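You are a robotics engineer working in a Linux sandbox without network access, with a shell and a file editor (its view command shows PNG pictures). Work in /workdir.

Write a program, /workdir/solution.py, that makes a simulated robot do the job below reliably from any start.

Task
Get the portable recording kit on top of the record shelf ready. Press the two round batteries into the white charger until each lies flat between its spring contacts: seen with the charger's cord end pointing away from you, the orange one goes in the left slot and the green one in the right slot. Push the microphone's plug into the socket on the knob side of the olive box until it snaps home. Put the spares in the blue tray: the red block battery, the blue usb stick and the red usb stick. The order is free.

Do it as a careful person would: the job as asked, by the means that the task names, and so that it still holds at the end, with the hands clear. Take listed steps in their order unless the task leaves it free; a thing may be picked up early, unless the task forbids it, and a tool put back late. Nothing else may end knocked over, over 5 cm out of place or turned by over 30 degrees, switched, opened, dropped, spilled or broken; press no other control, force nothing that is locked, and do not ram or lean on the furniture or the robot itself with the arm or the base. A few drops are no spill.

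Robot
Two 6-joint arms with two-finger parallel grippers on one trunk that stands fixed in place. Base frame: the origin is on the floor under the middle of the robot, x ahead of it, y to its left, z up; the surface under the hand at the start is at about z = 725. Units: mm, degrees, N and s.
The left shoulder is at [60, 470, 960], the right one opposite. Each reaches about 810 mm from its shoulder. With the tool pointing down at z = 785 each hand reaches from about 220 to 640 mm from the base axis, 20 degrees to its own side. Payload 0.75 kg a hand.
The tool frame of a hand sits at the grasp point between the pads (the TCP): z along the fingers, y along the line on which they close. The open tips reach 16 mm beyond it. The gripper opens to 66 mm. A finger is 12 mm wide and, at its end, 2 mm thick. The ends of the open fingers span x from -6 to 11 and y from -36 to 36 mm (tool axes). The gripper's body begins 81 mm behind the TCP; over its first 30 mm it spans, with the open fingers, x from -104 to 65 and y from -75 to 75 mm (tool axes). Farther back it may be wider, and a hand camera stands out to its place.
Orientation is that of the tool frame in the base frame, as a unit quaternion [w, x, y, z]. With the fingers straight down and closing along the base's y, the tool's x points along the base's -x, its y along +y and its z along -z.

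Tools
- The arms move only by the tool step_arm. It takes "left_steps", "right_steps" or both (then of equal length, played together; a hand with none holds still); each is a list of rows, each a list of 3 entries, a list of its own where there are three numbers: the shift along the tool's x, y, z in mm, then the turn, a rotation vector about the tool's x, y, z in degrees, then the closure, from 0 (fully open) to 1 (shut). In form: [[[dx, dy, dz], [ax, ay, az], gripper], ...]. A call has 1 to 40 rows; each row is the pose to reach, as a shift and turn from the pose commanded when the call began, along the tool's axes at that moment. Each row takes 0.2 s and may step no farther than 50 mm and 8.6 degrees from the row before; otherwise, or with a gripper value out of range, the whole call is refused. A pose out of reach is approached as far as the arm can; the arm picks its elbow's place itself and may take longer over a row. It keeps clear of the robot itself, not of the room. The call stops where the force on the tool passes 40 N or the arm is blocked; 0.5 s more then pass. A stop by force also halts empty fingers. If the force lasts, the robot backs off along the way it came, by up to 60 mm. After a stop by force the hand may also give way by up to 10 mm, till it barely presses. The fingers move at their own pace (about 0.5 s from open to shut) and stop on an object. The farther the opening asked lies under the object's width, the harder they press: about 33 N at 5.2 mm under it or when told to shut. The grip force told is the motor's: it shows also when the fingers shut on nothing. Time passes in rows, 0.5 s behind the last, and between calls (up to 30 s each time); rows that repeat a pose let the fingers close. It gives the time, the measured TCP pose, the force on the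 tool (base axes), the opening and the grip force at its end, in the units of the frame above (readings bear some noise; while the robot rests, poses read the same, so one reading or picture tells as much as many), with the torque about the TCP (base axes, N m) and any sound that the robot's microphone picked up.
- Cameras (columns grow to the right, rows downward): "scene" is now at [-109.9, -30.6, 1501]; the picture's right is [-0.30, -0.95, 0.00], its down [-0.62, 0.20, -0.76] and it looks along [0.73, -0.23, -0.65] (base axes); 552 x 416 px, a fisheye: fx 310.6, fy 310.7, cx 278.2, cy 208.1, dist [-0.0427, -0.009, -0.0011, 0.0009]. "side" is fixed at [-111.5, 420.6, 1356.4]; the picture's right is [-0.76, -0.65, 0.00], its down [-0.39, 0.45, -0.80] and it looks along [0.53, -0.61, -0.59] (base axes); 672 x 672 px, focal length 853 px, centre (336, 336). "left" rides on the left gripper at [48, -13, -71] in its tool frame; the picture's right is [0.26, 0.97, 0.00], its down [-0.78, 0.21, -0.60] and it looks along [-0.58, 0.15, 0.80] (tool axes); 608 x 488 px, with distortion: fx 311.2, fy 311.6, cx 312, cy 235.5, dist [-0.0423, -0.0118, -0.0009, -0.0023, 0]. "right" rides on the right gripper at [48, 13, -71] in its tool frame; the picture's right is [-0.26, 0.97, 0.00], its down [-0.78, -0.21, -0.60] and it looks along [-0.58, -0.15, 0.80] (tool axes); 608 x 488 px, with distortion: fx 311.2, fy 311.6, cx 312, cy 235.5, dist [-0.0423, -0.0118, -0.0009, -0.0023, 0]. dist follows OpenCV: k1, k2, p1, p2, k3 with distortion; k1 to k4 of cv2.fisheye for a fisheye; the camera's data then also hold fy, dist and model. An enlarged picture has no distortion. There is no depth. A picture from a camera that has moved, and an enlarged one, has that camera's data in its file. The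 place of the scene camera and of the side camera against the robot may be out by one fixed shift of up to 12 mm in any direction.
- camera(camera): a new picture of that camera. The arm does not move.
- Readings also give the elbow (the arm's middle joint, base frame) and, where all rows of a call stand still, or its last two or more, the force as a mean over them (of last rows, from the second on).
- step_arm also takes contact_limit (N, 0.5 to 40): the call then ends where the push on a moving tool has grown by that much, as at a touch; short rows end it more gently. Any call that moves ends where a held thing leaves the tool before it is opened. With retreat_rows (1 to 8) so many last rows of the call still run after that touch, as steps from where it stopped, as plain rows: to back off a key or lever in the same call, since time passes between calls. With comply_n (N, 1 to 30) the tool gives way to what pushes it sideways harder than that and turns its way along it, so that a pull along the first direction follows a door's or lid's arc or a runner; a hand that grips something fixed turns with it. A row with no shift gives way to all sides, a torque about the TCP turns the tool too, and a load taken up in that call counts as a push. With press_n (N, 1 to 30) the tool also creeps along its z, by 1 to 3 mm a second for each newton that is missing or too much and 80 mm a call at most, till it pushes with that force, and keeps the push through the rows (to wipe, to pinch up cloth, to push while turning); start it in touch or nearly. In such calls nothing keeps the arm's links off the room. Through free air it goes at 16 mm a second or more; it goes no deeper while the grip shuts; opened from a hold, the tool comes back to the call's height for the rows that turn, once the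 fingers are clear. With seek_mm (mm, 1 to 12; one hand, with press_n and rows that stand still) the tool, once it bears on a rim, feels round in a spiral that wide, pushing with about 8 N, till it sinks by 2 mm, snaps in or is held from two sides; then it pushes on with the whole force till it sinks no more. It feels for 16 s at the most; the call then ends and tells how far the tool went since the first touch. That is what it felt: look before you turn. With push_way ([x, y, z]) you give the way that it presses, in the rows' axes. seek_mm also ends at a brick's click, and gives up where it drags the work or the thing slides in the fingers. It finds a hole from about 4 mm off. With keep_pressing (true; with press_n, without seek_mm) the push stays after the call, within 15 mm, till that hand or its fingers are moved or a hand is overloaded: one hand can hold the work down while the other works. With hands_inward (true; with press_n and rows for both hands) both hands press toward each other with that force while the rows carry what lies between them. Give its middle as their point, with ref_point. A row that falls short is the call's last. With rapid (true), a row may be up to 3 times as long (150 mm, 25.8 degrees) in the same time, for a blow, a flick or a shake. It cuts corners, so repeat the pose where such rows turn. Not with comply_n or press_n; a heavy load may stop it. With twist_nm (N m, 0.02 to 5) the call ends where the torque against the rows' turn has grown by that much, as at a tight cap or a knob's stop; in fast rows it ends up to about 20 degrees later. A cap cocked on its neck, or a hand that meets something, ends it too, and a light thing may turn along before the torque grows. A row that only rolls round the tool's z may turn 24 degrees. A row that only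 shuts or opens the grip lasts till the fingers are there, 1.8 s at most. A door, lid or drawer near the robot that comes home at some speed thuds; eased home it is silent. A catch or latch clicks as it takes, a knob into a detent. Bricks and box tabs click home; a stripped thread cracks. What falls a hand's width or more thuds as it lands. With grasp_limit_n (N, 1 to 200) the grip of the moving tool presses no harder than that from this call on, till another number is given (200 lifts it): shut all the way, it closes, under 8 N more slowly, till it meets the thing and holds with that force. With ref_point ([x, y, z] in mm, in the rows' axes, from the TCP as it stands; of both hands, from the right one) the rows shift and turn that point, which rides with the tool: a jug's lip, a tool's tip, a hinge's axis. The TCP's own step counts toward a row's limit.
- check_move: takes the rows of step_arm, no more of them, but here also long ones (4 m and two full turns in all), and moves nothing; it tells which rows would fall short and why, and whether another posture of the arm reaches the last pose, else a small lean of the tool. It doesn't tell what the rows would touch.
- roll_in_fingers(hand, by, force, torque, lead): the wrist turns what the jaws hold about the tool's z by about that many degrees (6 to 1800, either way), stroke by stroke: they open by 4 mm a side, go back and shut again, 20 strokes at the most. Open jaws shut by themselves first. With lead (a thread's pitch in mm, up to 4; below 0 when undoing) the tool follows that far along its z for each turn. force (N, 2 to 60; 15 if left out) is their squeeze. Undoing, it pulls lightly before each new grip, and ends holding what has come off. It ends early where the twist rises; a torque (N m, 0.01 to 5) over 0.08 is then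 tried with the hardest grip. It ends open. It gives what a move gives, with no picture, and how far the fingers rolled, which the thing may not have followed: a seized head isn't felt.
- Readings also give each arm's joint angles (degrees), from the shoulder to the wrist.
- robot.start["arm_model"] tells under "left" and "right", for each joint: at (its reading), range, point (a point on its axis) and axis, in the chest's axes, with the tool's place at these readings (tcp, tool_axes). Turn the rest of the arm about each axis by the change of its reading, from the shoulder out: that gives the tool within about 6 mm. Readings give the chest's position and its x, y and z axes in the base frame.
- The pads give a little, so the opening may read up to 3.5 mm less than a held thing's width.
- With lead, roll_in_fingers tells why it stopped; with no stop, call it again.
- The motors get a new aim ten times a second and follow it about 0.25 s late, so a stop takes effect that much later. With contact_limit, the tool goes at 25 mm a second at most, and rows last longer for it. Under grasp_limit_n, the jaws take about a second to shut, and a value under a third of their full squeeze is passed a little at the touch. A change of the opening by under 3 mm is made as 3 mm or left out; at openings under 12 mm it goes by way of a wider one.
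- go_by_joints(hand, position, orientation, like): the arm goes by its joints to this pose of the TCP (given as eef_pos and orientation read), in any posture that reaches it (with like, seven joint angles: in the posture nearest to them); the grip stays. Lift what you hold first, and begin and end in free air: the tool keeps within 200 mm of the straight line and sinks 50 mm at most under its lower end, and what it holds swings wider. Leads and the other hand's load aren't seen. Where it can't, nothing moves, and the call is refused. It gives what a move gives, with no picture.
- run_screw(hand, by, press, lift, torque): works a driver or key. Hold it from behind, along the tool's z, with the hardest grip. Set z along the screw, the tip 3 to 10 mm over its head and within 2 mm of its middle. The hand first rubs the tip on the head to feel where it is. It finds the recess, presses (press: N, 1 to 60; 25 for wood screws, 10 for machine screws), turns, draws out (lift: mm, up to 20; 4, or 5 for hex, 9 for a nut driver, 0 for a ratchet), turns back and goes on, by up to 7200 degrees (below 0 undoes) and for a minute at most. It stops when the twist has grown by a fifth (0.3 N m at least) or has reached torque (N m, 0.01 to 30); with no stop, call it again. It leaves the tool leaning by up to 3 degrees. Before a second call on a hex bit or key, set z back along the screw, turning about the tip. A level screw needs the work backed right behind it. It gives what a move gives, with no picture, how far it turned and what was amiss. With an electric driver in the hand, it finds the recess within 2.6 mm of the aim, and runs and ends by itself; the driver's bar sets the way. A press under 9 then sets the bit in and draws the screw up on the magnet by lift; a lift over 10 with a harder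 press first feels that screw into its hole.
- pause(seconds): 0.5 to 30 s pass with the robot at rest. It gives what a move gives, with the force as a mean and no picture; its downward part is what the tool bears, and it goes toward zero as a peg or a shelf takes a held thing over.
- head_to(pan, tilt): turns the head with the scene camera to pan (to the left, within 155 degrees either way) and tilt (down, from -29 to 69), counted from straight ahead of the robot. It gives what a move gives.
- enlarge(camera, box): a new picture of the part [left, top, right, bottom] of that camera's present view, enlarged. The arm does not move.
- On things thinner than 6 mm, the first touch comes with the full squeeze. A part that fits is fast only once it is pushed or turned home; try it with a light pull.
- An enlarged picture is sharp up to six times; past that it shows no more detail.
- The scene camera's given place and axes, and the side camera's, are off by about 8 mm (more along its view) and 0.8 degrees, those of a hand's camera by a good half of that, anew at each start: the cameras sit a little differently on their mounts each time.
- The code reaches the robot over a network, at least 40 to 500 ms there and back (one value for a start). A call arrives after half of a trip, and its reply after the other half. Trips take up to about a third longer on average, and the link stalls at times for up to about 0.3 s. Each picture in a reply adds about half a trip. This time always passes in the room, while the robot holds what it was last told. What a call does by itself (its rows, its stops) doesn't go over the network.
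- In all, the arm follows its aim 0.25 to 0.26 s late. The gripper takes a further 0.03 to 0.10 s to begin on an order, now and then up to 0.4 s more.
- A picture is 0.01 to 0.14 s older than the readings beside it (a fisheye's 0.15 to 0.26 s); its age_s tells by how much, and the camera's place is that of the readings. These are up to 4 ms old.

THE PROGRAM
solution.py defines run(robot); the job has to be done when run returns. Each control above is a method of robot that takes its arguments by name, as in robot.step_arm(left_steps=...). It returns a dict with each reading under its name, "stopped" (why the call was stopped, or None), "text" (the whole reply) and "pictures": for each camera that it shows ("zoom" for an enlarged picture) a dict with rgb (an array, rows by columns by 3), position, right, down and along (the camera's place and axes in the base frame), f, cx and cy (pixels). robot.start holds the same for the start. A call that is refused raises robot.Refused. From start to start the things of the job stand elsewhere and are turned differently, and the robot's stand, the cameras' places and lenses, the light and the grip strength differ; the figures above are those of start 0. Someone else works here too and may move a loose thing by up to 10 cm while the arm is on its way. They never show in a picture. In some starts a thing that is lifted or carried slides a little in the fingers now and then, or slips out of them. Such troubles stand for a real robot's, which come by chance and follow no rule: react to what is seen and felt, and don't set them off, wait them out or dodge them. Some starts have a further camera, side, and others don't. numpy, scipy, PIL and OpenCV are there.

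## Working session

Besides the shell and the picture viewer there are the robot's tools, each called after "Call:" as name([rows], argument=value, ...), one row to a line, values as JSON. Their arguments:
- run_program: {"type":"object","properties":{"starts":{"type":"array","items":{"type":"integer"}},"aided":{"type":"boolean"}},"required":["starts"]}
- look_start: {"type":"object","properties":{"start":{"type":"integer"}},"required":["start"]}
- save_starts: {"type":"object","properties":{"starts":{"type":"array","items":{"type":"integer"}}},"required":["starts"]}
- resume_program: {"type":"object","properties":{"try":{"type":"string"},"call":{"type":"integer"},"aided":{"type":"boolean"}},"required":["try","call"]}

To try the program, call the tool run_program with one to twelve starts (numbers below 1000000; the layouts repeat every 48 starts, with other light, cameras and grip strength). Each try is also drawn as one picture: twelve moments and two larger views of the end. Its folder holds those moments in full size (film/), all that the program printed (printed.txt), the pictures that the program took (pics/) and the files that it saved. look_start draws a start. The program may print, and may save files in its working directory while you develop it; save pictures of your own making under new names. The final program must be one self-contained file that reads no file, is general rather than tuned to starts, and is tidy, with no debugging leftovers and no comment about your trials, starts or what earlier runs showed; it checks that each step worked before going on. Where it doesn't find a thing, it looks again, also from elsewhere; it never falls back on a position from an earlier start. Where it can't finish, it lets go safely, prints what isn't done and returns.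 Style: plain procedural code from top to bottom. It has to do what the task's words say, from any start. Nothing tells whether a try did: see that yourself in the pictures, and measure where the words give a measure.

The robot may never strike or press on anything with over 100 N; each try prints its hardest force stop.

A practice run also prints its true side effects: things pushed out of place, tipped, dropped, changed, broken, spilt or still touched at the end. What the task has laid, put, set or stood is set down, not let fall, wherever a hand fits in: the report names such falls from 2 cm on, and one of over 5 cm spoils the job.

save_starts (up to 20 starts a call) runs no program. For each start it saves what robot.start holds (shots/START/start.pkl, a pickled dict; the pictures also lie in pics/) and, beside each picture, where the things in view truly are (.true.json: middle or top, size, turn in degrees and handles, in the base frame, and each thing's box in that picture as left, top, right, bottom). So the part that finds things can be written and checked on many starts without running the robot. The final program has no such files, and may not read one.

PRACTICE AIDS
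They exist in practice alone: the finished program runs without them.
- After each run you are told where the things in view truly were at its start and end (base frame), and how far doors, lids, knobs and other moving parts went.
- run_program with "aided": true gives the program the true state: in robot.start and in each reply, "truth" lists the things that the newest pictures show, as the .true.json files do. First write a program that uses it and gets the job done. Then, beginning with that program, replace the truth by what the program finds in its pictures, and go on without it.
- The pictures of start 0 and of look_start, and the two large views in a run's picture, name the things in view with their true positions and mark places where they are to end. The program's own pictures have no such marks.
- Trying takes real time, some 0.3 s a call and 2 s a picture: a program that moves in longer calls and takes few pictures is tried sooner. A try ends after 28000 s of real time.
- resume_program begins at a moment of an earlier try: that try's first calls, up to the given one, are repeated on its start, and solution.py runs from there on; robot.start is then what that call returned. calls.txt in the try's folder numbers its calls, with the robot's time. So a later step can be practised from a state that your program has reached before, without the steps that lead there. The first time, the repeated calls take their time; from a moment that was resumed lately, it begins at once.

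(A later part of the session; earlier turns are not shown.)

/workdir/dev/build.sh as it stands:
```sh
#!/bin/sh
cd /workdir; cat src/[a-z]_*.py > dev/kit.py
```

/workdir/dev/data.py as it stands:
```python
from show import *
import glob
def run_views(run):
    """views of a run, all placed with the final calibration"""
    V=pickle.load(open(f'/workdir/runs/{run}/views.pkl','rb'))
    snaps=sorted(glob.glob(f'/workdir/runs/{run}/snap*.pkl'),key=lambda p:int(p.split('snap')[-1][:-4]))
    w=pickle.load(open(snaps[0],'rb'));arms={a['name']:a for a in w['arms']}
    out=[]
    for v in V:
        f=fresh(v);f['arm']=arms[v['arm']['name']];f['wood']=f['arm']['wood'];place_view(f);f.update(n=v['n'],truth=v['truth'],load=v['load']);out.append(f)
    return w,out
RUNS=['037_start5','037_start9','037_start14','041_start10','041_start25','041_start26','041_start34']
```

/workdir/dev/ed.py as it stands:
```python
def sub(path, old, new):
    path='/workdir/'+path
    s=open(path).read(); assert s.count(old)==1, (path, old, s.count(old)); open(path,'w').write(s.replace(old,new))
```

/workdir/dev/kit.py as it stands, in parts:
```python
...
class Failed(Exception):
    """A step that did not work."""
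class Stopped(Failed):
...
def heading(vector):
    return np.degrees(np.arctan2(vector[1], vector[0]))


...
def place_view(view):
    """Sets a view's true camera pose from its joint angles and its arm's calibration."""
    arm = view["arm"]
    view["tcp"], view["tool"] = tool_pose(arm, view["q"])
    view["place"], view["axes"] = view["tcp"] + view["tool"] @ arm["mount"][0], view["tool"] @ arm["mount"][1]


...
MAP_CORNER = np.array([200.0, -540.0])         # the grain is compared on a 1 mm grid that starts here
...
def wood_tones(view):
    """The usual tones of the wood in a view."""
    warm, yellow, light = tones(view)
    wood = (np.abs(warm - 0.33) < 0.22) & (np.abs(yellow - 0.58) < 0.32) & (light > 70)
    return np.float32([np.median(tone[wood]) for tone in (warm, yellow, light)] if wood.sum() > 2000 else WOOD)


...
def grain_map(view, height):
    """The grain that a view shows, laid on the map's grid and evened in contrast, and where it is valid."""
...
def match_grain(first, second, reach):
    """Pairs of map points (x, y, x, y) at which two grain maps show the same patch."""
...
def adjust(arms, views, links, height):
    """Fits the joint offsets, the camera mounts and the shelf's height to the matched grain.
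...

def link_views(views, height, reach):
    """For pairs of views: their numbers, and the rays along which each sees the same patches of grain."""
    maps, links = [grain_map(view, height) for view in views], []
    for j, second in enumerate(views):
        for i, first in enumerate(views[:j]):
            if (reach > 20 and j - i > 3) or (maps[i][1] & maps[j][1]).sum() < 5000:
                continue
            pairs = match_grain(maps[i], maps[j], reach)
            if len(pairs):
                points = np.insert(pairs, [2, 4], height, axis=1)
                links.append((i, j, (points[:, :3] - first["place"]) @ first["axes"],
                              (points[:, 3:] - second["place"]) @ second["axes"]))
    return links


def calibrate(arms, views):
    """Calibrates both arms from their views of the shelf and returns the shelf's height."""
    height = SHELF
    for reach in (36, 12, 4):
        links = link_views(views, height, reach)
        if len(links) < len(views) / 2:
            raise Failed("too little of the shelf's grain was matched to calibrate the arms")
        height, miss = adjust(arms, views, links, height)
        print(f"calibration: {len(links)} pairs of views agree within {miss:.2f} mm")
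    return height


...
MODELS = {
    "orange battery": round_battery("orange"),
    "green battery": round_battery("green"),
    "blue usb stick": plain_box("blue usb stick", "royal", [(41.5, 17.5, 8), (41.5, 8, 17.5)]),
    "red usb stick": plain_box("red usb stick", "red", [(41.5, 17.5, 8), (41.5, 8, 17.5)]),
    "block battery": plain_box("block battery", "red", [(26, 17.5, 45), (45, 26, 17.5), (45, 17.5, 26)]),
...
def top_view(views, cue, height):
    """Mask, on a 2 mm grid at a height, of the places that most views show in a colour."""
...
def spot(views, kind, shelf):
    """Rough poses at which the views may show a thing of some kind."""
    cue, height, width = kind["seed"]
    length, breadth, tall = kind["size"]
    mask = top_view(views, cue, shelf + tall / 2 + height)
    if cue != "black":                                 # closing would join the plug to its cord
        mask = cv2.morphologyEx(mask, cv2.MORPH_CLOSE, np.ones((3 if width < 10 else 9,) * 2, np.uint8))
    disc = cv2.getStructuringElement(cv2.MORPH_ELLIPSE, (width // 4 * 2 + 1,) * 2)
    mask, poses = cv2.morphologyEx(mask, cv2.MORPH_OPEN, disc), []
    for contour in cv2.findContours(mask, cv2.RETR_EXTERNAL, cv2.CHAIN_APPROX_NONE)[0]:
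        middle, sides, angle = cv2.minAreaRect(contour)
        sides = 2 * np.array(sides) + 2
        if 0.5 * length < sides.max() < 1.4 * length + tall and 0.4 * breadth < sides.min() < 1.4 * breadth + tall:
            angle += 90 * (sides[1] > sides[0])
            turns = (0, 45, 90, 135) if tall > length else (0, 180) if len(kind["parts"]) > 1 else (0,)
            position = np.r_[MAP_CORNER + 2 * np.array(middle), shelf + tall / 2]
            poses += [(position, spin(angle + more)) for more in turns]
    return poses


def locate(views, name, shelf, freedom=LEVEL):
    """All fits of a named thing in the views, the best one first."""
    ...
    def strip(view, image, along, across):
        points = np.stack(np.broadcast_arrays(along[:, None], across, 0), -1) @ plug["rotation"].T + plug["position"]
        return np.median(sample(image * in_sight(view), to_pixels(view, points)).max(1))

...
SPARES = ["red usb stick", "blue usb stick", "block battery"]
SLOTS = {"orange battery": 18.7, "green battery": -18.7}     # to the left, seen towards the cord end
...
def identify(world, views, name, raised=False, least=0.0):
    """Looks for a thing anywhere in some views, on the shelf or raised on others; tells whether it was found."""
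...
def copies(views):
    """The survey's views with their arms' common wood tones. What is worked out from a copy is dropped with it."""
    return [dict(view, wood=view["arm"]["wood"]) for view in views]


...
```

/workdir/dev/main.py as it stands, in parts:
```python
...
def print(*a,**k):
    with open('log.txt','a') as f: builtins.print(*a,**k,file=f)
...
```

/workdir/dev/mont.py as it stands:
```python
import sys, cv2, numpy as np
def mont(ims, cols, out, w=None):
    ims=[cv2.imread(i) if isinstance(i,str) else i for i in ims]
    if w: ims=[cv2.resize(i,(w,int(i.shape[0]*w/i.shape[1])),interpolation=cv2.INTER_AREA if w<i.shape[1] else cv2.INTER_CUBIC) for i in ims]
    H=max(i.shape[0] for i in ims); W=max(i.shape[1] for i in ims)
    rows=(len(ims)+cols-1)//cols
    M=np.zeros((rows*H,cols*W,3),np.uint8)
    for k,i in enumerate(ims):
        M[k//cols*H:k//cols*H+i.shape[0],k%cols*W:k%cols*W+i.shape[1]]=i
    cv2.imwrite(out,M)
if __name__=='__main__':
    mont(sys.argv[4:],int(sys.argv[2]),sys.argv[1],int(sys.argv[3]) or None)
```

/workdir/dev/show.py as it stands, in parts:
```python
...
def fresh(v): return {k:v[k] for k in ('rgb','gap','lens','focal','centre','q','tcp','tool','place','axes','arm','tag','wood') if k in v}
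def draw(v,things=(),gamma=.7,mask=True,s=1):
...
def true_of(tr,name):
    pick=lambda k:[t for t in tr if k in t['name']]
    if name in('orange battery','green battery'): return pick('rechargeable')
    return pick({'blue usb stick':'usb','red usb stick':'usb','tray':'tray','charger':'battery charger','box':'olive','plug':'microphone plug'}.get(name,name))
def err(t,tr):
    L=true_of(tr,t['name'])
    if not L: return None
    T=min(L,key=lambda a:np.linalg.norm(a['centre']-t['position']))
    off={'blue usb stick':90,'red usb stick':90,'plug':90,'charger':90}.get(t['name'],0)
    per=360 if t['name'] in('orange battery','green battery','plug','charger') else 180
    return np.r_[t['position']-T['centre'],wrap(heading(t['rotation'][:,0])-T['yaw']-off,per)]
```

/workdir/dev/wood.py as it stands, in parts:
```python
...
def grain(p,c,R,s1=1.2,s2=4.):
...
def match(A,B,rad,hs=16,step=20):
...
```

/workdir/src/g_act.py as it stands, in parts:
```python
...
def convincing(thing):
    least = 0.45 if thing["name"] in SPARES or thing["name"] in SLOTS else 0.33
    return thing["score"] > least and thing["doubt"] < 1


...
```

```bash
cd /workdir/runs/063_start122 && grep -v '^$' log.txt | awk '$1>=563 && $1<=700' | cut -c1-200 | head -70; cd ..; python3 - <<'EOF'
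import glob,re,numpy as np
sc=[]
for p in sorted(glob.glob('05[5-9]*/log.txt')+glob.glob('06*/log.txt')):
    if '063_start122' in p: continue
    for l in open(p):
        m=re.match(r'\s+(\d+) see charger (True|False) ([\d.]+) ([\d.]+)',l)
        if m: sc.append((float(m[3]),m[2],p.split('/')[0],m[1],l.split('[')[-1].strip()))
s=np.array([x[0] for x in sc if x[1]=='True']);print(len(s),np.percentile(s,[0,1,2,5,10,25,50]))
for x in sorted(sc)[:14]: print(x)
print([x for x in sc if x[1]=='False'])
EOF
```

```text
   563 see green battery True 0.55 0.35 [444.38 -26.77 756.99] [-7.62 -5.77  0.99  0.22]
563 !! the green battery has been moved
563 t 1608.2 BRING block battery l c0 y28 l8 g32 
   566 see block battery True 0.84 0.26 [373.48 140.7  747.16] [-4.52 -7.3  -1.84  0.49]
   575 load 0.86 [ 6.68  0.17 18.44] moved [0.8  0.17 0.31] [-0.39 -0.62  0.2 ] err [-4.39 -9.62 -2.4  -0.46] gap 16.3 tilt 90.3 
   575 see tray True 0.72 0.18 [508.43 211.69 731.66] [-4.57 -8.31 -0.34 -0.56]
   587 see tray True 0.87 0.19 [508.64 211.64 731.66] [-4.36 -8.36 -0.34 -0.4 ]
   587 see block battery True 0.75 0.15 [525.64 211.11 751.16] [-4.36 -9.89 -1.84 -0.54]
587 t 1680.0 BRING orange battery r c111 y7 l25 g60 RELAY [368. -60.]
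   591 see orange battery False 0.52 0.89 [486.81 -35.58 753.03] [ -6.19 -20.58  -2.97  -0.62]
   591 slot 0.51 [-1.45 10.88  1.53] 0.072 False [([493.0, -15.0, 756.0], 13), ([452.0, -21.0, 756.0], 14)]
591 !! the orange battery has been moved
591 t 1713.8 BRING orange battery l c33 y-75 l30 g28 
   596 see orange battery False 0.51 6.27 [485.85   1.61 751.18] [-7.15 16.61 -4.82  6.93]
   596 slot 0.78 [35.12 11.41 -0.29] 0.256 False [([493.0, -15.0, 756.0], 13), ([452.0, -21.0, 756.0], 14)]
596 !! the orange battery has been moved
596 t 1729.3 BRING orange battery r c130 y8 l30 g63 RELAY [368. -60.]
   601 see orange battery False 0.78 3.21 [489.59 -34.78 749.37] [ -3.41 -19.78  -6.63  -0.37]
   601 slot 0.57 [-2.7  12.6   2.37] 0.025 False [([493.0, -15.0, 756.0], 13), ([452.0, -21.0, 756.0], 14)]
601 !! the orange battery has been moved
601 t 1774.1 BRING orange battery l c28 y-70 l30 g28 
   606 see orange battery False 0.57 3.87 [487.45   3.   752.03] [-5.55 18.   -3.97 11.94]
   606 slot 0.69 [33.02 11.    1.13] 0.242 False [([493.0, -15.0, 756.0], 13), ([452.0, -21.0, 756.0], 14)]
606 !! the orange battery has been moved
606 t 1789.5 BRING orange battery r c117 y7 l25 g63 RELAY [368. -60.]
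   611 see orange battery False 0.69 4.11 [489.   -32.73 750.79] [ -4.   -17.73  -5.21  -0.63]
   611 slot 0.55 [-1.78 11.17  1.57] 0.027 False [([493.0, -15.0, 756.0], 13), ([452.0, -21.0, 756.0], 14)]
611 !! the orange battery has been moved
611 t 1834.3 BRING orange battery l c32 y-71 l30 g28 
   616 see orange battery False 0.55 3.60 [486.11   1.96 751.23] [-6.89 16.96 -4.77 10.81]
   616 slot 0.78 [31.58 10.41  1.74] 0.234 False [([493.0, -15.0, 756.0], 13), ([452.0, -21.0, 756.0], 14)]
616 !! the orange battery has been moved
616 t 1849.4 BRING orange battery r c112 y7 l25 g62 RELAY [368. -60.]
   621 see orange battery False 0.78 3.13 [488.28 -31.34 751.4 ] [ -4.72 -16.34  -4.6   -1.07]
   621 slot 0.58 [-1.54 11.48  1.51] -0.057 False [([493.0, -15.0, 756.0], 13), ([452.0, -21.0, 756.0], 14)]
621 !! the orange battery has been moved
621 t 1894.3 BRING orange battery l c32 y-66 l25 g28 
   626 see orange battery False 0.58 1.88 [486.44   1.75 751.16] [-6.56 16.75 -4.84 15.89]
   626 slot 0.71 [31.38 10.93  1.17] 0.228 False [([493.0, -15.0, 756.0], 13), ([452.0, -21.0, 756.0], 14)]
626 !! the orange battery has been moved
626 t 1909.5 BRING plug r c2 y-178 l15 g26 
   633 see box True 0.75 0.18 [ 556.26 -168.08  750.66] [-13.74  11.92  -0.34   1.16]
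   652 see box True 0.77 0.15 [ 621.41 -162.47  750.66] [-13.59  13.53  -0.34   0.8 ]
652 t 1968.3 BRING plug r c2 y-178 l15 g26 
   655 see plug True 0.49 0.39 [ 397.   -139.31  730.66] [-11.    10.69  -0.34   3.32]
   660 plug_in
   663 shift right [0.28 1.23 0.13]
   669 shift left [ 1.67  4.14 -6.13]
   669 load 0.31 [ 0.22  0.1  14.92] moved [-0.29  0.1   0.64] [-0.13 10.01 -0.32] err [-14.02  11.21  -0.31   1.05] gap 10.6 tilt 79.1 [89]
   669 socket [555.68 -99.37 747.16] [([571.0, -112.0, 747.0], -88.0, 90)]
   682 push [555.   -98.98 746.49] [([550.0, -113.0, 747.0], -88.0, 102), ([571.0, -112.0, 747.0], -88.0, 90)]
   684 pushed [558.55 -98.39 749.54] [([552.0, -112.0, 750.0], -89.0, 98), ([573.0, -110.0, 747.0], -90.0, 90)]
   688 shift right [0.91 2.11 1.13]
   693 shift left [ 2.07  4.39 -5.85]
   693 load 0.31 [ 0.22  0.1  14.92] moved [0. 0. 0.] [0. 0. 0.] err [-10.39  13.5    2.13   1.05] gap 10.6 tilt 90.1 [97]
   693 socket [557.68 -97.02 747.16] [([573.0, -110.0, 747.0], -90.0, 90)]
693 !! the plug has turned in the fingers
   698 load 0.45 [-0.42  0.14 14.85] moved [-0.64  0.05 -0.07] [-0.1   1.06 -0.22] err [-12.16   9.62   0.05   1.27] gap 10.6 tilt 88.7 [97]
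323 [0.5    0.5422 0.56   0.6    0.62   0.68   0.76  ]
(0.5, 'True', '059_start39', '134', '-3.83 -0.1  -0.07  0.41]')
(0.5, 'True', '062_start120', '93', '0.25 -2.3   1.59  0.85]')
(0.51, 'True', '059_start135', '90', '-3.64 -0.31  0.76  0.23]')
(0.54, 'True', '059_start183', '91', '-3.65  1.51  0.74  0.53]')
(0.55, 'True', '059_start135', '120', '-2.06  0.45  0.76  0.71]')
(0.55, 'True', '061_start106', '92', '2.26 0.17 0.4  0.04]')
(0.56, 'True', '055_start81', '175', '4.01 -0.23  1.64  0.81]')
(0.56, 'True', '059_start87', '89', '-3.15  1.49  0.67  0.48]')
(0.56, 'True', '061_start111', '112', '0.08  2.54 -1.08  1.12]')
(0.56, 'True', '063_start125', '118', '3.4  -1.41  1.78 -0.62]')
(0.57, 'True', '055_start62', '90', '-0.71 -1.64 -0.17  0.69]')
(0.57, 'True', '060_start104', '113', '3.33 0.3  2.74 1.19]')
(0.57, 'True', '060_start99', '93', '1.49 -0.42  1.67  0.03]')
(0.57, 'True', '063_start127', '117', '1.66 5.66 3.49 1.65]')
[]
```

```bash
cd /workdir/dev && cat show.py | head -60; cat hook.py
```

```text
import sys,pickle
sys.path.insert(0,'/workdir/dev')
from kit import *
from scipy.optimize import least_squares
from mont import mont
np.set_printoptions(precision=2,suppress=True,linewidth=200)
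def fresh(v): return {k:v[k] for k in ('rgb','gap','lens','focal','centre','q','tcp','tool','place','axes','arm','tag','wood') if k in v}
def draw(v,things=(),gamma=.7,mask=True,s=1):
    im=np.clip(255*(v['rgb'][...,::-1]/255.)**gamma,0,255).astype(np.uint8)
    im=cv2.resize(im,None,fx=s,fy=s,interpolation=cv2.INTER_CUBIC)
    if mask:
        cs=cv2.findContours((in_sight(v)<.5).astype(np.uint8),cv2.RETR_LIST,cv2.CHAIN_APPROX_NONE)[0]
        cv2.drawContours(im,[c*s for c in cs],-1,(0,0,255),1)
    for t in things:
        for cue,shape in t['parts']:
            P=part_outline(v,t,shape,1.5)[0]
            P=P[unit(P-v['place'])@v['axes'][:,2]>.58]
            for p in (to_pixels(v,P)+.5)*s-.5:
                if abs(p).max()<5000: cv2.circle(im,(int(p[0]*8),int(p[1]*8)),4,(255,0,255),-1,cv2.LINE_AA,3)
    return im
def true_of(tr,name):
    pick=lambda k:[t for t in tr if k in t['name']]
    if name in('orange battery','green battery'): return pick('rechargeable')
    return pick({'blue usb stick':'usb','red usb stick':'usb','tray':'tray','charger':'battery charger','box':'olive','plug':'microphone plug'}.get(name,name))
def err(t,tr):
    L=true_of(tr,t['name'])
    if not L: return None
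    T=min(L,key=lambda a:np.linalg.norm(a['centre']-t['position']))
    off={'blue usb stick':90,'red usb stick':90,'plug':90,'charger':90}.get(t['name'],0)
    per=360 if t['name'] in('orange battery','green battery','plug','charger') else 180
    return np.r_[t['position']-T['centre'],wrap(heading(t['rotation'][:,0])-T['yaw']-off,per)]
import pickle, numpy as np, traceback
np.set_printoptions(precision=2,suppress=True,linewidth=200)
class Spy:
    def __init__(s,robot):
        s.r=robot;s.start=robot.start;s.Refused=robot.Refused;s.log=[]
    def __getattr__(s,n):
        f=getattr(s.r,n)
        def g(**k):
            r=f(**k);s.log.append((n,k,r));return r
        return g
KEEP=('rgb','gap','lens','focal','centre','q','tcp','tool','place','axes','tag')
def slim(v):
    d={k:v[k] for k in KEEP if k in v}; d['arm']=slimarm(v['arm']); return d
def slimarm(a): return {k:v for k,v in a.items() if k not in('robot','view','reply','world')}
def dump(name,o): pickle.dump(o,open(name,'wb'))

def load_arms(robot,saved):
    from kit import take_readings
    arms=[]
    for a in saved:
        a=dict(a);a['robot']=robot;take_readings(a,robot.start);arms.append(a)
    return arms
def save_state(arms,extra=None,name='state.pkl'):
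    dump(name,([slimarm(a) for a in arms],extra))
def truth(reply,name):
    return [t for t in reply.get('truth',[]) if name in t['name']]
```

```bash
cd /workdir/runs; python3 - <<'EOF'
import glob,re,numpy as np
for name in ('tray','box','plug'):
  sc=[]
  for p in sorted(glob.glob('05[5-9]*/log.txt')+glob.glob('06*/log.txt')):
    for l in open(p):
        m=re.match(r'\s+(\d+) see %s (True|False) ([\d.]+) ([\d.]+)'%name,l)
        if m: sc.append((float(m[3]),m[2],p.split('/')[0],m[1],l.split('[')[-1].strip()))
  s=np.array([x[0] for x in sc if x[1]=='True']);print(name,len(s),np.percentile(s,[0,1,2,5,10,25,50]))
  for x in sorted(sc)[:4]: print(x)
EOF
cd /workdir; cp -r src src_bak_2045; nproc; cd dev; python3 - <<'EOF'
from ed import sub
sub('src/d_cal.py','''def link_views(views, height, reach):
    """For pairs of views: their numbers, and the rays along which each sees the same patches of grain."""
    maps, links = [grain_map(view, height) for view in views], []
    for j, second in enumerate(views):
        for i, first in enumerate(views[:j]):
            if (reach > 20 and j - i > 3) or (maps[i][1] & maps[j][1]).sum() < 5000:
                continue
            pairs = match_grain(maps[i], maps[j], reach)
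''','''def link_views(views, height, span, reach, across):
    """For pairs of views: their numbers, and the rays along which each sees the same patches of grain.

    Views at most `span` apart are compared. A patch is sought within `reach` mm, or `across` mm from arm to arm.
    """
    maps, links = [grain_map(view, height) for view in views], []
    for j, second in enumerate(views):
        for i, first in enumerate(views[:j]):
            if j - i > span or (maps[i][1] & maps[j][1]).sum() < 5000:
                continue
            pairs = match_grain(maps[i], maps[j], reach if first["arm"] is second["arm"] else across)
''')
sub('src/d_cal.py','''    for reach in (36, 12, 4):
        links = link_views(views, height, reach)
        if len(links) < len(views) / 2:
            raise Failed("too little of the shelf's grain was matched to calibrate the arms")
        height, miss = adjust(arms, views, links, height)
        print(f"calibration: {len(links)} pairs of views agree within {miss:.2f} mm")
    return height
''','''    for span, reach, across in ((3, 36, 36), (len(views), 12, 45), (len(views), 4, 8)):
        links = link_views(views, height, span, reach, across)
        shared = sum(views[i]["arm"] is not views[j]["arm"] for i, j, *_ in links)
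        if len(links) < len(views) / 2 or span > 3 and shared < 3:
            raise Failed("too little of the shelf's grain was matched to calibrate the arms")
        height, miss = adjust(arms, views, links, height)
        print(f"calibration: {len(links)} pairs of views, {shared} from arm to arm, agree within {miss:.2f} mm")
    return height
''')
EOF
sh build.sh; cat > t60.py <<'EOF'
from data import *
import kit,time,sys
from multiprocessing import Pool
cv2.setNumThreads(1)
def one(run):
    V=pickle.load(open(f'/workdir/runs/{run}/views.pkl','rb'))[:22]
    arms={}
    for v in V:
        arms.setdefault(v['arm']['name'],dict(v['arm']))
    A=[arms['left'],arms['right']]
    for a in A: a['offset']=np.zeros(6);a['mount']=a['given_mount']
    views=[]
    for v in V:
        f=fresh(v);f['arm']=arms[v['arm']['name']];f['wood']=wood_tones(f);place_view(f);views.append(f)
    for a in A: a['wood']=np.median([v['wood'] for v in views if v['arm'] is a],axis=0)
    out=[];kit.print=lambda s:out.append(' '.join(s.split()[i] for i in (1,5,-2)))
    t0=time.process_time()
    try: h=calibrate(A,views)
    except Failed as e: return run,out,str(e)
    t=time.process_time()-t0
    tr=V[-1]['truth'];w=dict(things={},unsure=set(),shelf=h,clutter=[]);res=[]
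    T=[x for v in V for x in v['truth']]
    for name in('charger','tray','box'):
        ok=identify(w,copies(views),name);res.append(ok and (round(w['things'][name]['score'],2),np.round(err(w['things'][name],T),1).tolist()))
    return run,out,round(h,1),round(t),res
if __name__=='__main__':
    with Pool(4) as p:
        for r in p.imap(one,sys.argv[1:]): print(*r,flush=True)
EOF
python3 t60.py 063_start122 062_start116 062_start121 063_start130 059_start68 060_start100 061_start111 063_start126
```

```text
tray 429 [0.34   0.3828 0.4012 0.508  0.67   0.76   0.88  ]
(0.34, 'True', '060_start102', '176', '3.71  0.42  0.15 -0.22]')
(0.36, 'True', '059_start20', '61', '1.87  0.06 -0.45 -0.18]')
(0.38, 'True', '059_start68', '61', '1.52  0.39 -0.6   0.03]')
(0.38, 'True', '060_start103', '66', '-1.21 -2.5   2.4  -0.05]')
box 221 [0.51  0.544 0.56  0.57  0.59  0.64  0.72 ]
(0.51, 'True', '062_start119', '190', '0.57 -2.96  0.09  0.1 ]')
(0.53, 'True', '061_start110', '223', '-2.31 -2.67  0.17 -0.09]')
(0.54, 'True', '063_start122', '49', '-14.42  12.75  -0.34   1.09]')
(0.56, 'True', '055_start56', '292', '1.12 1.08 2.02 0.14]')
plug 128 [0.34   0.4127 0.4362 0.48   0.49   0.5675 0.66  ]
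(0.34, 'True', '059_start183', '254', '11.37  0.45  0.24  0.69]')
(0.41, 'True', '059_start183', '257', '4.96 1.01 0.24 2.43]')
(0.42, 'True', '063_start124', '220', '3.73 2.85 1.23 0.21]')
(0.45, 'True', '063_start127', '211', '4.5  4.79 2.99 1.88]')
2
063_start122 ['54 0 0.36', '180 70 0.36', '181 71 0.35'] 725.7 20 [(np.float64(0.64), [-1.5, -2.4, 1.2, -0.2]), (np.float64(0.87), [-2.4, -4.0, 0.7, -0.3]), (np.float64(0.62), [-5.5, -2.2, 0.7, -0.4])]
062_start116 ['54 0 0.26', '168 58 0.24', '175 65 0.23'] 725.0 20 [(np.float64(0.61), [0.0, -2.8, 0.5, -0.3]), (np.float64(0.74), [1.0, -1.3, 0.0, -0.7]), (np.float64(0.59), [-2.0, -3.4, 0.0, -0.3])]
062_start121 ['54 0 0.23', '171 61 0.21', '170 60 0.20'] 725.6 20 [(np.float64(0.87), [1.7, -5.9, 1.1, -0.8]), (np.float64(0.94), [3.8, -6.5, 0.6, -0.7]), (np.float64(0.86), [-2.9, -5.6, 0.6, -0.8])]
063_start130 ['55 1 0.18', '182 72 0.17', '180 70 0.16'] 725.2 20 [(np.float64(0.73), [-1.1, 0.4, 0.7, -0.3]), (np.float64(0.97), [-1.5, -0.3, 0.2, -0.4]), (np.float64(0.76), [-4.1, 0.1, 0.2, -0.3])]
059_start68 ['55 1 0.31', '174 64 0.28', '168 58 0.27'] 724.4 19 [(np.float64(0.66), [1.0, -1.2, -0.1, -0.3]), (np.float64(0.79), [1.4, 0.3, -0.6, 0.0]), (np.float64(0.6), [-0.5, -1.4, -0.6, -0.1])]
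060_start100 ['56 2 0.31', '172 62 0.28', '169 59 0.27'] 724.8 19 [(np.float64(0.69), [-8.0, -0.2, 0.3, 0.1]), (np.float64(0.96), [-10.3, -0.2, -0.2, 0.6]), (np.float64(0.77), [-9.3, 1.0, -0.2, 0.5])]
061_start111 ['56 2 0.27', '184 74 0.26', '180 70 0.24'] 723.5 21 [(np.float64(0.65), [0.5, 2.8, -1.0, 1.0]), (np.float64(0.96), [-3.1, 4.0, -1.5, 0.2]), (np.float64(0.65), [-0.7, 3.2, -1.5, 0.5])]
063_start126 ['57 3 0.23', '179 69 0.20', '176 66 0.18'] 725.2 20 [(np.float64(0.65), [-1.1, 0.3, 0.7, -0.4]), (np.float64(0.96), [-1.1, -0.1, 0.2, 0.6]), (np.float64(0.55), [-3.5, 0.2, 0.2, -0.1])]
```

```bash
cd /workdir/dev; python3 - <<'EOF'
from ed import sub
sub('src/g_act.py','''    least = 0.45 if thing["name"] in SPARES or thing["name"] in SLOTS else 0.33
''','''    least = 0.33 if thing["name"] in ("tray", "plug") else 0.45
''')
EOF
sh build.sh; sed -i 's/Pool(4)/Pool(2)/; s/round(w\[.things.\]\[name\]\[.score.\],2)/round(float(w["things"][name]["score"]),2)/' t60.py; timeout 570 python3 t60.py $(cd ../runs; ls -d 059* 060* 061* 062* 063* | grep -v -E '122|116|121|start130|start68|start100|start111|start126|059_start87|061_start98') | cut -c1-170
```

```text
059_start135 ['55 1 0.20', '179 69 0.18', '179 69 0.17'] 725.4 18 [(0.7, [-2.4, 1.1, 0.9, -0.1]), (0.89, [-3.0, 1.1, 0.4, 0.5]), (0.57, [-5.8, 1.9, 0.4, -0.1])]
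059_start183 ['55 1 0.22', '176 66 0.20', '174 64 0.19'] 725.3 18 [(0.71, [-2.6, 2.7, 0.8, 0.0]), (0.95, [-3.8, 2.9, 0.3, 0.6]), (0.64, [-5.7, 4.3, 0.3, -0.0])]
059_start20 ['55 1 0.26', '176 66 0.23', '171 61 0.21'] 724.5 18 [(0.64, [0.9, -1.9, 0.0, -0.2]), (0.8, [1.8, 0.1, -0.5, -0.2]), (0.58, [-0.9, -2.0, -0.5, -0.2])]
059_start27 ['55 1 0.28', '191 81 0.25', '189 79 0.24'] 725.1 20 [(0.72, [3.5, 0.1, 0.6, -0.0]), (0.97, [3.3, 0.0, 0.1, -0.0]), (0.67, [1.7, 0.7, 0.1, -0.1])]
059_start39 ['55 1 0.26', '180 70 0.23', '179 69 0.22'] 724.6 18 [(0.77, [-2.6, 1.4, 0.1, -0.1]), (0.96, [-3.5, 1.7, -0.4, 0.6]), False]
059_start96 ['56 2 0.24', '188 78 0.20', '185 75 0.20'] 725.2 19 [(0.74, [-1.0, 1.8, 0.7, 0.1]), (0.97, [-0.8, 2.2, 0.2, -0.1]), (0.84, [-3.5, 3.7, 0.2, -0.2])]
060_start101 ['57 3 0.25', '197 87 0.24', '195 85 0.23'] 725.7 19 [(0.85, [8.1, 0.7, 1.2, 0.4]), (0.97, [6.7, 0.7, 0.7, -0.2]), (0.78, [6.7, 4.0, 0.7, 0.8])]
060_start102 ['57 3 0.20', '189 79 0.17', '188 78 0.16'] 725.2 19 [(0.77, [4.2, 0.4, 0.7, 0.1]), (0.96, [3.9, 0.5, 0.2, -0.3]), (0.71, [2.2, -0.3, 0.2, -0.1])]
060_start103 ['57 3 0.24', '181 71 0.21', '178 68 0.20'] 727.5 19 [(0.74, [-2.2, -1.1, 3.0, -0.6]), (0.96, [-1.2, -2.4, 2.5, -0.0]), (0.74, [-6.1, 1.1, 2.5, -0.7])]
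060_start104 ['57 3 0.30', '198 88 0.27', '198 88 0.27'] 727.3 20 [(0.83, [2.8, 1.1, 2.8, 0.3]), (0.97, [1.1, 0.9, 2.3, -0.1]), (0.73, [0.5, 2.6, 2.3, 0.0])]
060_start97 ['57 3 0.27', '197 87 0.24', '196 86 0.23'] 725.7 20 [(0.71, [7.1, -0.1, 1.2, 0.1]), (0.83, [5.2, -0.3, 0.7, 0.2]), (0.66, [5.6, 2.2, 0.7, 0.1])]
060_start98 ['56 2 0.27', '179 69 0.25', '180 70 0.23'] 724.7 19 [(0.69, [-3.7, 1.5, 0.2, -0.0]), (0.97, [-5.6, 1.8, -0.3, 0.1]), (0.68, [-5.6, 1.9, -0.3, 0.3])]
060_start99 ['55 1 0.29', '197 87 0.27', '193 83 0.26'] 726.3 19 [(0.82, [0.7, 0.1, 1.8, 0.1]), (0.96, [-0.5, -0.3, 1.3, -0.1]), (0.8, [-1.2, 3.9, 1.3, 0.0])]
061_start105 ['57 3 0.23', '186 76 0.20', '184 74 0.19'] 724.9 19 [(0.83, [3.8, 1.3, 0.4, 0.1]), (0.96, [3.5, 1.6, -0.1, 0.5]), (0.91, [2.0, 1.9, -0.1, 0.1])]
061_start106 ['55 1 0.27', '175 65 0.23', '171 61 0.22'] 724.9 17 [(0.72, [3.8, 1.6, 0.4, -0.2]), (0.97, [4.0, 1.8, -0.1, -0.5]), (0.78, [0.8, 1.6, -0.1, -0.3])]
061_start107 ['57 3 0.28', '194 84 0.26', '193 83 0.26'] 724.9 19 [(0.76, [2.5, -3.3, 0.4, -0.6]), (0.96, [3.4, -2.8, -0.1, 0.1]), (0.79, [-0.9, -2.9, -0.1, -0.3])]
061_start108 ['57 3 0.26', '188 78 0.24', '187 77 0.23'] 725.7 20 [(0.81, [-2.8, -4.6, 1.2, -0.7]), (0.96, [-0.2, -5.0, 0.7, -0.6]), (0.74, [-7.8, -4.8, 0.7, -1.0])]
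061_start109 ['56 2 0.26', '186 76 0.24', '183 73 0.23'] 726.6 19 [(0.74, [-1.3, 5.0, 2.1, 0.4]), (0.96, [-3.7, 6.2, 1.6, 0.6]), (0.63, [-2.4, 7.6, 1.6, 0.4])]
061_start110 ['55 1 0.24', '176 66 0.22', '175 65 0.21'] 725.2 19 [(0.74, [0.9, -1.7, 0.7, -0.1]), (0.95, [-1.1, -1.5, 0.2, -0.2]), (0.71, [-1.1, -0.8, 0.2, -0.1])]
062_start112 ['57 3 0.23', '189 79 0.21', '188 78 0.20'] 725.3 19 [(0.81, [2.7, -4.0, 0.8, -0.2]), (0.97, [3.1, -4.5, 0.3, -0.6]), (0.69, [-0.9, -3.4, 0.3, -0.5])]
062_start113 ['55 1 0.24', '195 85 0.21', '190 80 0.20'] 726.5 19 [(0.74, [4.1, 5.3, 2.0, 0.7]), (0.9, [2.1, 5.8, 1.5, 0.2]), (0.67, [3.6, 8.8, 1.5, 0.4])]
062_start114 ['55 1 0.28', '196 86 0.25', '194 84 0.24'] 727.3 19 [(0.7, [-2.9, -2.1, 2.8, -0.2]), (0.86, [-2.8, -2.0, 2.3, -0.5]), (0.7, [-6.0, 0.8, 2.3, -0.3])]
062_start115 ['55 1 0.24', '191 81 0.21', '191 81 0.21'] 724.4 18 [(0.76, [-4.4, 1.7, -0.1, 0.0]), (0.94, [-4.9, 2.1, -0.6, 0.1]), (0.8, [-6.0, 2.8, -0.6, 0.0])]
062_start117 ['56 2 0.28', '183 73 0.26', '182 72 0.25'] 725.3 18 [(0.84, [-1.5, -2.1, 0.8, -0.5]), (0.94, [-0.2, -1.9, 0.3, -0.7]), (0.72, [-5.2, -2.0, 0.3, -0.7])]
062_start118 ['57 3 0.22', '183 73 0.20', '180 70 0.19'] 724.4 18 [(0.77, [2.8, 3.4, -0.1, 0.2]), (0.96, [1.9, 4.1, -0.6, 0.5]), (0.71, [1.0, 4.9, -0.6, 0.0])]
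062_start119 ['57 3 0.22', '195 85 0.19', '194 84 0.17'] 725.1 18 [(0.75, [2.7, -1.2, 0.6, -0.1]), (0.95, [2.1, -1.1, 0.1, -0.0]), (0.82, [1.4, -0.2, 0.1, 0.2])]
062_start120 ['55 1 0.19', '183 73 0.16', '184 74 0.15'] 726.1 19 [(0.79, [1.4, -2.8, 1.6, 0.0]), (0.96, [-0.5, -2.9, 1.1, -0.2]), False]
063_start123 ['55 1 0.22', '193 83 0.20', '190 80 0.19'] 725.5 19 [(0.73, [3.7, -0.3, 1.0, 0.1]), (0.97, [3.2, 0.1, 0.5, 0.0]), (0.67, [2.1, 0.7, 0.5, -0.0])]
063_start124 ['56 2 0.26', '195 85 0.24', '192 82 0.23'] 726.2 18 [(0.85, [0.6, 3.3, 1.7, 0.7]), (0.95, [-1.9, 3.4, 1.2, 0.4]), (0.8, [0.3, 7.1, 1.2, 0.9])]
063_start125 ['57 3 0.29', '192 82 0.29', '185 75 0.27'] 726.2 17 [(0.72, [2.0, -1.5, 1.7, -0.6]), (0.93, [2.7, -1.0, 1.2, -0.5]), (0.79, [-1.4, -0.4, 1.2, -0.7])]
063_start127 ['55 1 0.28', '198 88 0.23', '194 84 0.22'] 728.0 20 [(0.73, [0.2, 4.5, 3.5, 1.2]), (0.89, [-4.8, 5.5, 3.0, 1.2]), (0.7, [1.0, 10.0, 3.0, 0.8])]
063_start128 ['57 3 0.24', '194 84 0.23', '192 82 0.22'] 725.9 19 [(0.78, [-0.4, -1.9, 1.4, -0.5]), (0.97, [1.9, -2.5, 0.9, -0.2]), (0.79, [-4.8, -1.2, 0.9, -0.7])]
063_start129 ['57 3 0.24', '196 86 0.22', '194 84 0.20'] 726.1 16 [(0.79, [2.0, -1.0, 1.6, -0.3]), (0.96, [2.9, -1.0, 1.1, -0.1]), (0.72, [-1.0, 1.5, 1.1, -0.5])]
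063_start131 ['56 2 0.23', '183 73 0.22', '174 64 0.21'] 726.2 15 [(0.73, [-1.7, 2.1, 1.7, 0.8]), (0.9, [-4.5, 2.7, 1.2, 0.7]), (0.83, [-2.5, 4.6, 1.2, 0.3])]
```

```bash
cd /workdir/runs; grep "see box" 059_start39/log.txt 062_start120/log.txt | cut -c1-150; grep -l "see box False" 05[5-9]*/log.txt 06*/log.txt
```

```text
059_start39/log.txt:   49 see box False   
059_start39/log.txt:   62 see box True 0.65 0.12 [ 565.41 -228.73  750.43] [-4.59  1.27 -0.57  0.37]
059_start39/log.txt:   238 see box True 0.76 0.15 [ 566.29 -228.5   750.43] [-3.71  1.5  -0.57 -0.1 ]
059_start39/log.txt:   257 see box True 0.65 0.16 [ 630.67 -223.29  750.43] [-4.33  2.71 -0.57 -0.27]
059_start39/log.txt:   266 see box True 0.62 0.17 [ 630.51 -223.72  750.43] [-4.49  2.28 -0.57 -0.23]
059_start39/log.txt:   310 see box True 0.67 0.15 [ 569.85 -222.54  750.43] [-5.15  1.46 -0.57  0.25]
062_start120/log.txt:   49 see box True 0.83 0.12 [ 569.24 -231.24  752.09] [-0.76 -1.24  1.09 -0.02]
062_start120/log.txt:   199 see box True 0.72 0.17 [ 568.81 -233.63  752.09] [-1.19 -3.63  1.09  0.16]
062_start120/log.txt:   220 see box True 0.72 0.17 [ 633.26 -228.76  752.09] [-1.74 -2.76  1.09 -0.21]
062_start120/log.txt:   259 see box True 0.73 0.16 [ 572.55 -227.47  752.09] [-1.45 -4.47  1.09  0.44]
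057_start39/log.txt
059_start183/log.txt
059_start39/log.txt
```

```bash
cd /workdir/dev; cat > t61.py <<'EOF'
from data import *
import kit,sys
ims=[]
for run in sys.argv[1:]:
    V=pickle.load(open(f'/workdir/runs/{run}/views.pkl','rb'))[:22]
    arms={}
    for v in V: arms.setdefault(v['arm']['name'],dict(v['arm']))
    A=[arms['left'],arms['right']]
    for a in A: a['offset']=np.zeros(6);a['mount']=a['given_mount']
    views=[]
    for v in V:
        f=fresh(v);f['arm']=arms[v['arm']['name']];f['wood']=wood_tones(f);place_view(f);views.append(f)
    for a in A: a['wood']=np.median([v['wood'] for v in views if v['arm'] is a],axis=0)
    h=calibrate(A,views);vs=copies(views)
    m=top_view(vs,'olive',h+52);ims.append(m[:300].T[::-1,::-1]*255)
    print(run,[(p.round(),round(heading(R[:,0]))) for p,R in spot(vs,MODELS['box'][0],h)],[(t['score'],t['position'],t['doubt']) for t in locate(vs,'box',h)])
cv2.imwrite('/workdir/view/box_masks.png',cv2.resize(np.hstack(ims),None,fx=1.5,fy=1.5))
EOF
python3 t61.py 062_start120 059_start39
```

```text
calibration: 55 pairs of views, 1 from arm to arm, agree within 0.19 mm
calibration: 183 pairs of views, 73 from arm to arm, agree within 0.16 mm
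calibration: 184 pairs of views, 74 from arm to arm, agree within 0.15 mm
062_start120 [(array([ 601., -231.,  752.]), 180)] [(np.float64(0.25487012987012986), array([ 595.94, -237.29,  752.09]), np.float64(0.6519606674627011))]
calibration: 55 pairs of views, 1 from arm to arm, agree within 0.26 mm
calibration: 180 pairs of views, 70 from arm to arm, agree within 0.23 mm
calibration: 179 pairs of views, 69 from arm to arm, agree within 0.22 mm
059_start39 [(array([ 599., -251.,  751.]), 90)] [(np.float64(0.2585034013605442), array([ 568.7 , -248.95,  750.61]), np.float64(1.121207734963597))]
```

View /workdir/view/box_masks.png

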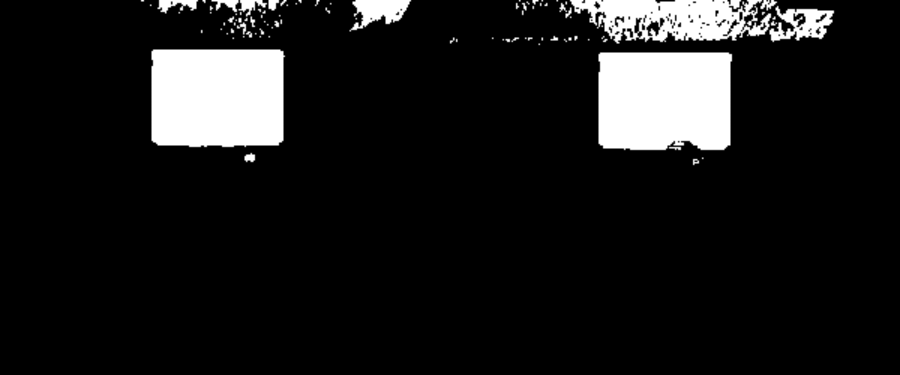

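```bash
cd /workdir/dev; cp kit.py kit_old.py; python3 - <<'EOF'
from ed import sub
sub('src/e_see.py','''    if cue != "black":                                 # closing would join the plug to its cord
''','''    if cue not in ("black", "olive"):                  # closing would join the plug to its cord, the box to the wall
''')
EOF
sh build.sh; cat > t62.py <<'EOF'
from data import *
import kit,kit_old,sys,re
from multiprocessing import Pool
cv2.setNumThreads(1)
def one(run):
    w,V=run_views(run)
    ns=[int(m[1]) for l in open(f'/workdir/runs/{run}/log.txt') if (m:=re.match(r'\s+(\d+) see box',l))]
    res=[]
    for n in sorted(set(ns)):
        vs=V[:22] if n==49 else [v for v in V if n-4<=v['n']<=n]
        if not vs: continue
        r=[]
        for K in (kit_old,kit):
            f=K.locate(vs,'box',w['shelf']);r.append(round(float(f[0]['score']),2) if f else 0)
        res.append((n,*r))
    return run,res
if __name__=='__main__':
    a=b=t=0
    with Pool(2) as p:
        for run,res in p.imap(one,sys.argv[1:]):
            for n,x,y in res:
                t+=1;a+=x>.45;b+=y>.45
                if x<.45 or y<.45: print(run,n,x,y,flush=True)
    print(t,a,b)
EOF
timeout 570 python3 t62.py $(cd ../runs; ls -d 059* 060* 061* 062* 063* | grep -v 122)
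```

```text
059_start20 217 0 0.66
059_start20 261 0 0.7
059_start27 255 0.13 0.64
059_start39 49 0.26 0.6
059_start39 257 0.35 0.65
059_start39 266 0.32 0.62
059_start68 209 0 0.69
059_start96 215 0 0.72
060_start100 214 0 0.8
060_start101 207 0 0.6
060_start102 213 0 0.83
060_start103 211 0.12 0.8
060_start104 210 0.18 0.56
060_start98 352 0 0.76
060_start99 213 0 0.6
060_start99 254 0 0.65
061_start105 209 0 0.65
061_start105 259 0 0.6
061_start106 216 0.37 0.66
061_start106 258 0.24 0.63
061_start107 209 0 0.69
061_start107 251 0 0.59
061_start108 201 0.16 0.58
061_start109 213 0 0.76
061_start109 260 0 0.6
061_start110 223 0.32 0.53
061_start111 198 0 0.74
061_start98 214 0 0.74
062_start112 216 0.18 0.65
062_start113 212 0.37 0.59
062_start114 224 0.02 0.7
062_start115 209 0.01 0.66
062_start116 235 0 0.71
062_start116 275 0 0.62
062_start117 211 0 0.68
062_start118 217 0 0.77
062_start119 211 0.11 0.81
062_start121 212 0 0.62
063_start124 217 0.08 0.62
063_start124 259 0.17 0.64
063_start125 214 0 0.71
063_start126 211 0.19 0.8
063_start127 208 0 0.74
063_start128 255 0 0.57
063_start129 231 0 0.56
063_start131 206 0 0.74
178 132 178
```

```bash
cd /workdir/dev; cat > t63.py <<'EOF'
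from data import *
import kit,sys,re
from multiprocessing import Pool
cv2.setNumThreads(1)
def one(run):
    w,V=run_views(run);res=[]
    for name in('charger','tray'):
      ns=[int(m[1]) for l in open(f'/workdir/runs/{run}/log.txt') if (m:=re.match(r'\s+(\d+) see '+name,l))]
      for n in sorted(set(ns)):
        vs=V[:22] if n==49 else [v for v in V if n-4<=v['n']<=n]
        if not vs or vs[-1]['load']: continue
        f=kit.locate(vs,name,w['shelf'])
        e=err(f[0],vs[-1]['truth']) if f else None
        res.append((name,n,len(vs),round(float(f[0]['score']),2) if f else 0,None if e is None else e.round().tolist()))
    return run,res
if __name__=='__main__':
    from collections import Counter
    c=Counter()
    with Pool(2) as p:
        for run,res in p.imap(one,sys.argv[1:]):
            for name,n,k,s,e in res:
                bad=s<.5 or (e and (np.hypot(e[0],e[1])>14 or abs(e[3])>5))
                c[name,bool(bad)]+=1
                if bad and c[name,True]<14: print(run,name,n,k,s,e,flush=True)
    print(c)
EOF
timeout 570 python3 t63.py $(cd ../runs; ls -d 059* 060* 061* 062* 063* | grep -v -E '122|116')
```

```text
059_start135 tray 183 2 0.35 [-19.0, -32.0, 0.0, 0.0]
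059_start135 tray 266 2 0.43 [-10.0, -12.0, 0.0, 0.0]
059_start183 tray 188 2 0.32 [6.0, 23.0, 0.0, -90.0]
059_start183 tray 313 2 0.41 [-10.0, -12.0, 0.0, -0.0]
059_start27 tray 163 2 0.41 [33.0, 4.0, 0.0, -0.0]
059_start27 tray 230 2 0.42 [5.0, -0.0, 0.0, 0.0]
059_start39 tray 232 2 0.29 [-5.0, -2.0, -1.0, 1.0]
059_start39 tray 320 2 0.4 [-16.0, -24.0, -1.0, 1.0]
059_start87 tray 282 2 0.17 [-13.0, -18.0, 0.0, -90.0]
059_start96 tray 191 2 0.2 [11.0, 38.0, 0.0, 0.0]
060_start100 tray 78 2 0.48 [-11.0, 9.0, -0.0, 1.0]
060_start100 tray 164 2 0.44 [-13.0, 31.0, -0.0, 1.0]
060_start100 tray 189 2 0.22 [-11.0, 22.0, -0.0, -89.0]
061_start111 charger 129 2 0.2 [-8.0, 33.0, -1.0, 87.0]
061_start111 charger 253 2 0.24 [-10.0, 25.0, -1.0, 91.0]
063_start125 charger 136 2 0.44 [3.0, 25.0, 2.0, -1.0]
063_start130 charger 207 2 0.21 [-9.0, 19.0, 1.0, 90.0]
Counter({('charger', False): 175, ('tray', False): 157, ('tray', True): 55, ('charger', True): 4})
```

```bash
cd /workdir/dev; cat > t64.py <<'EOF'
from data import *
import kit,sys
rows=[]
for run,n in (('059_start135',183),('059_start27',163),('059_start96',191),('060_start100',78),('060_start100',164),('059_start39',232)):
    w,V=run_views(run);vs=[v for v in V if n-4<=v['n']<=n]
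    T=true_of(vs[-1]['truth'],'tray')[0]['centre'];c=((np.array(T[:2])-MAP_CORNER)/2).astype(int)
    ims=[cv2.resize(draw(v),(250,200)) for v in vs]
    for cue in('blue','cool'):
        m=np.pad(top_view(vs,cue,w['shelf']+11),50)[c[1]:c[1]+100,c[0]:c[0]+100].T[::-1,::-1]*255
        ims.append(cv2.cvtColor(cv2.resize(m,(200,200)),cv2.COLOR_GRAY2BGR))
    rows.append(np.hstack(ims))
cv2.imwrite('/workdir/view/tray_masks.png',np.vstack(rows))
EOF
python3 t64.py
```

```text
(no output)
```

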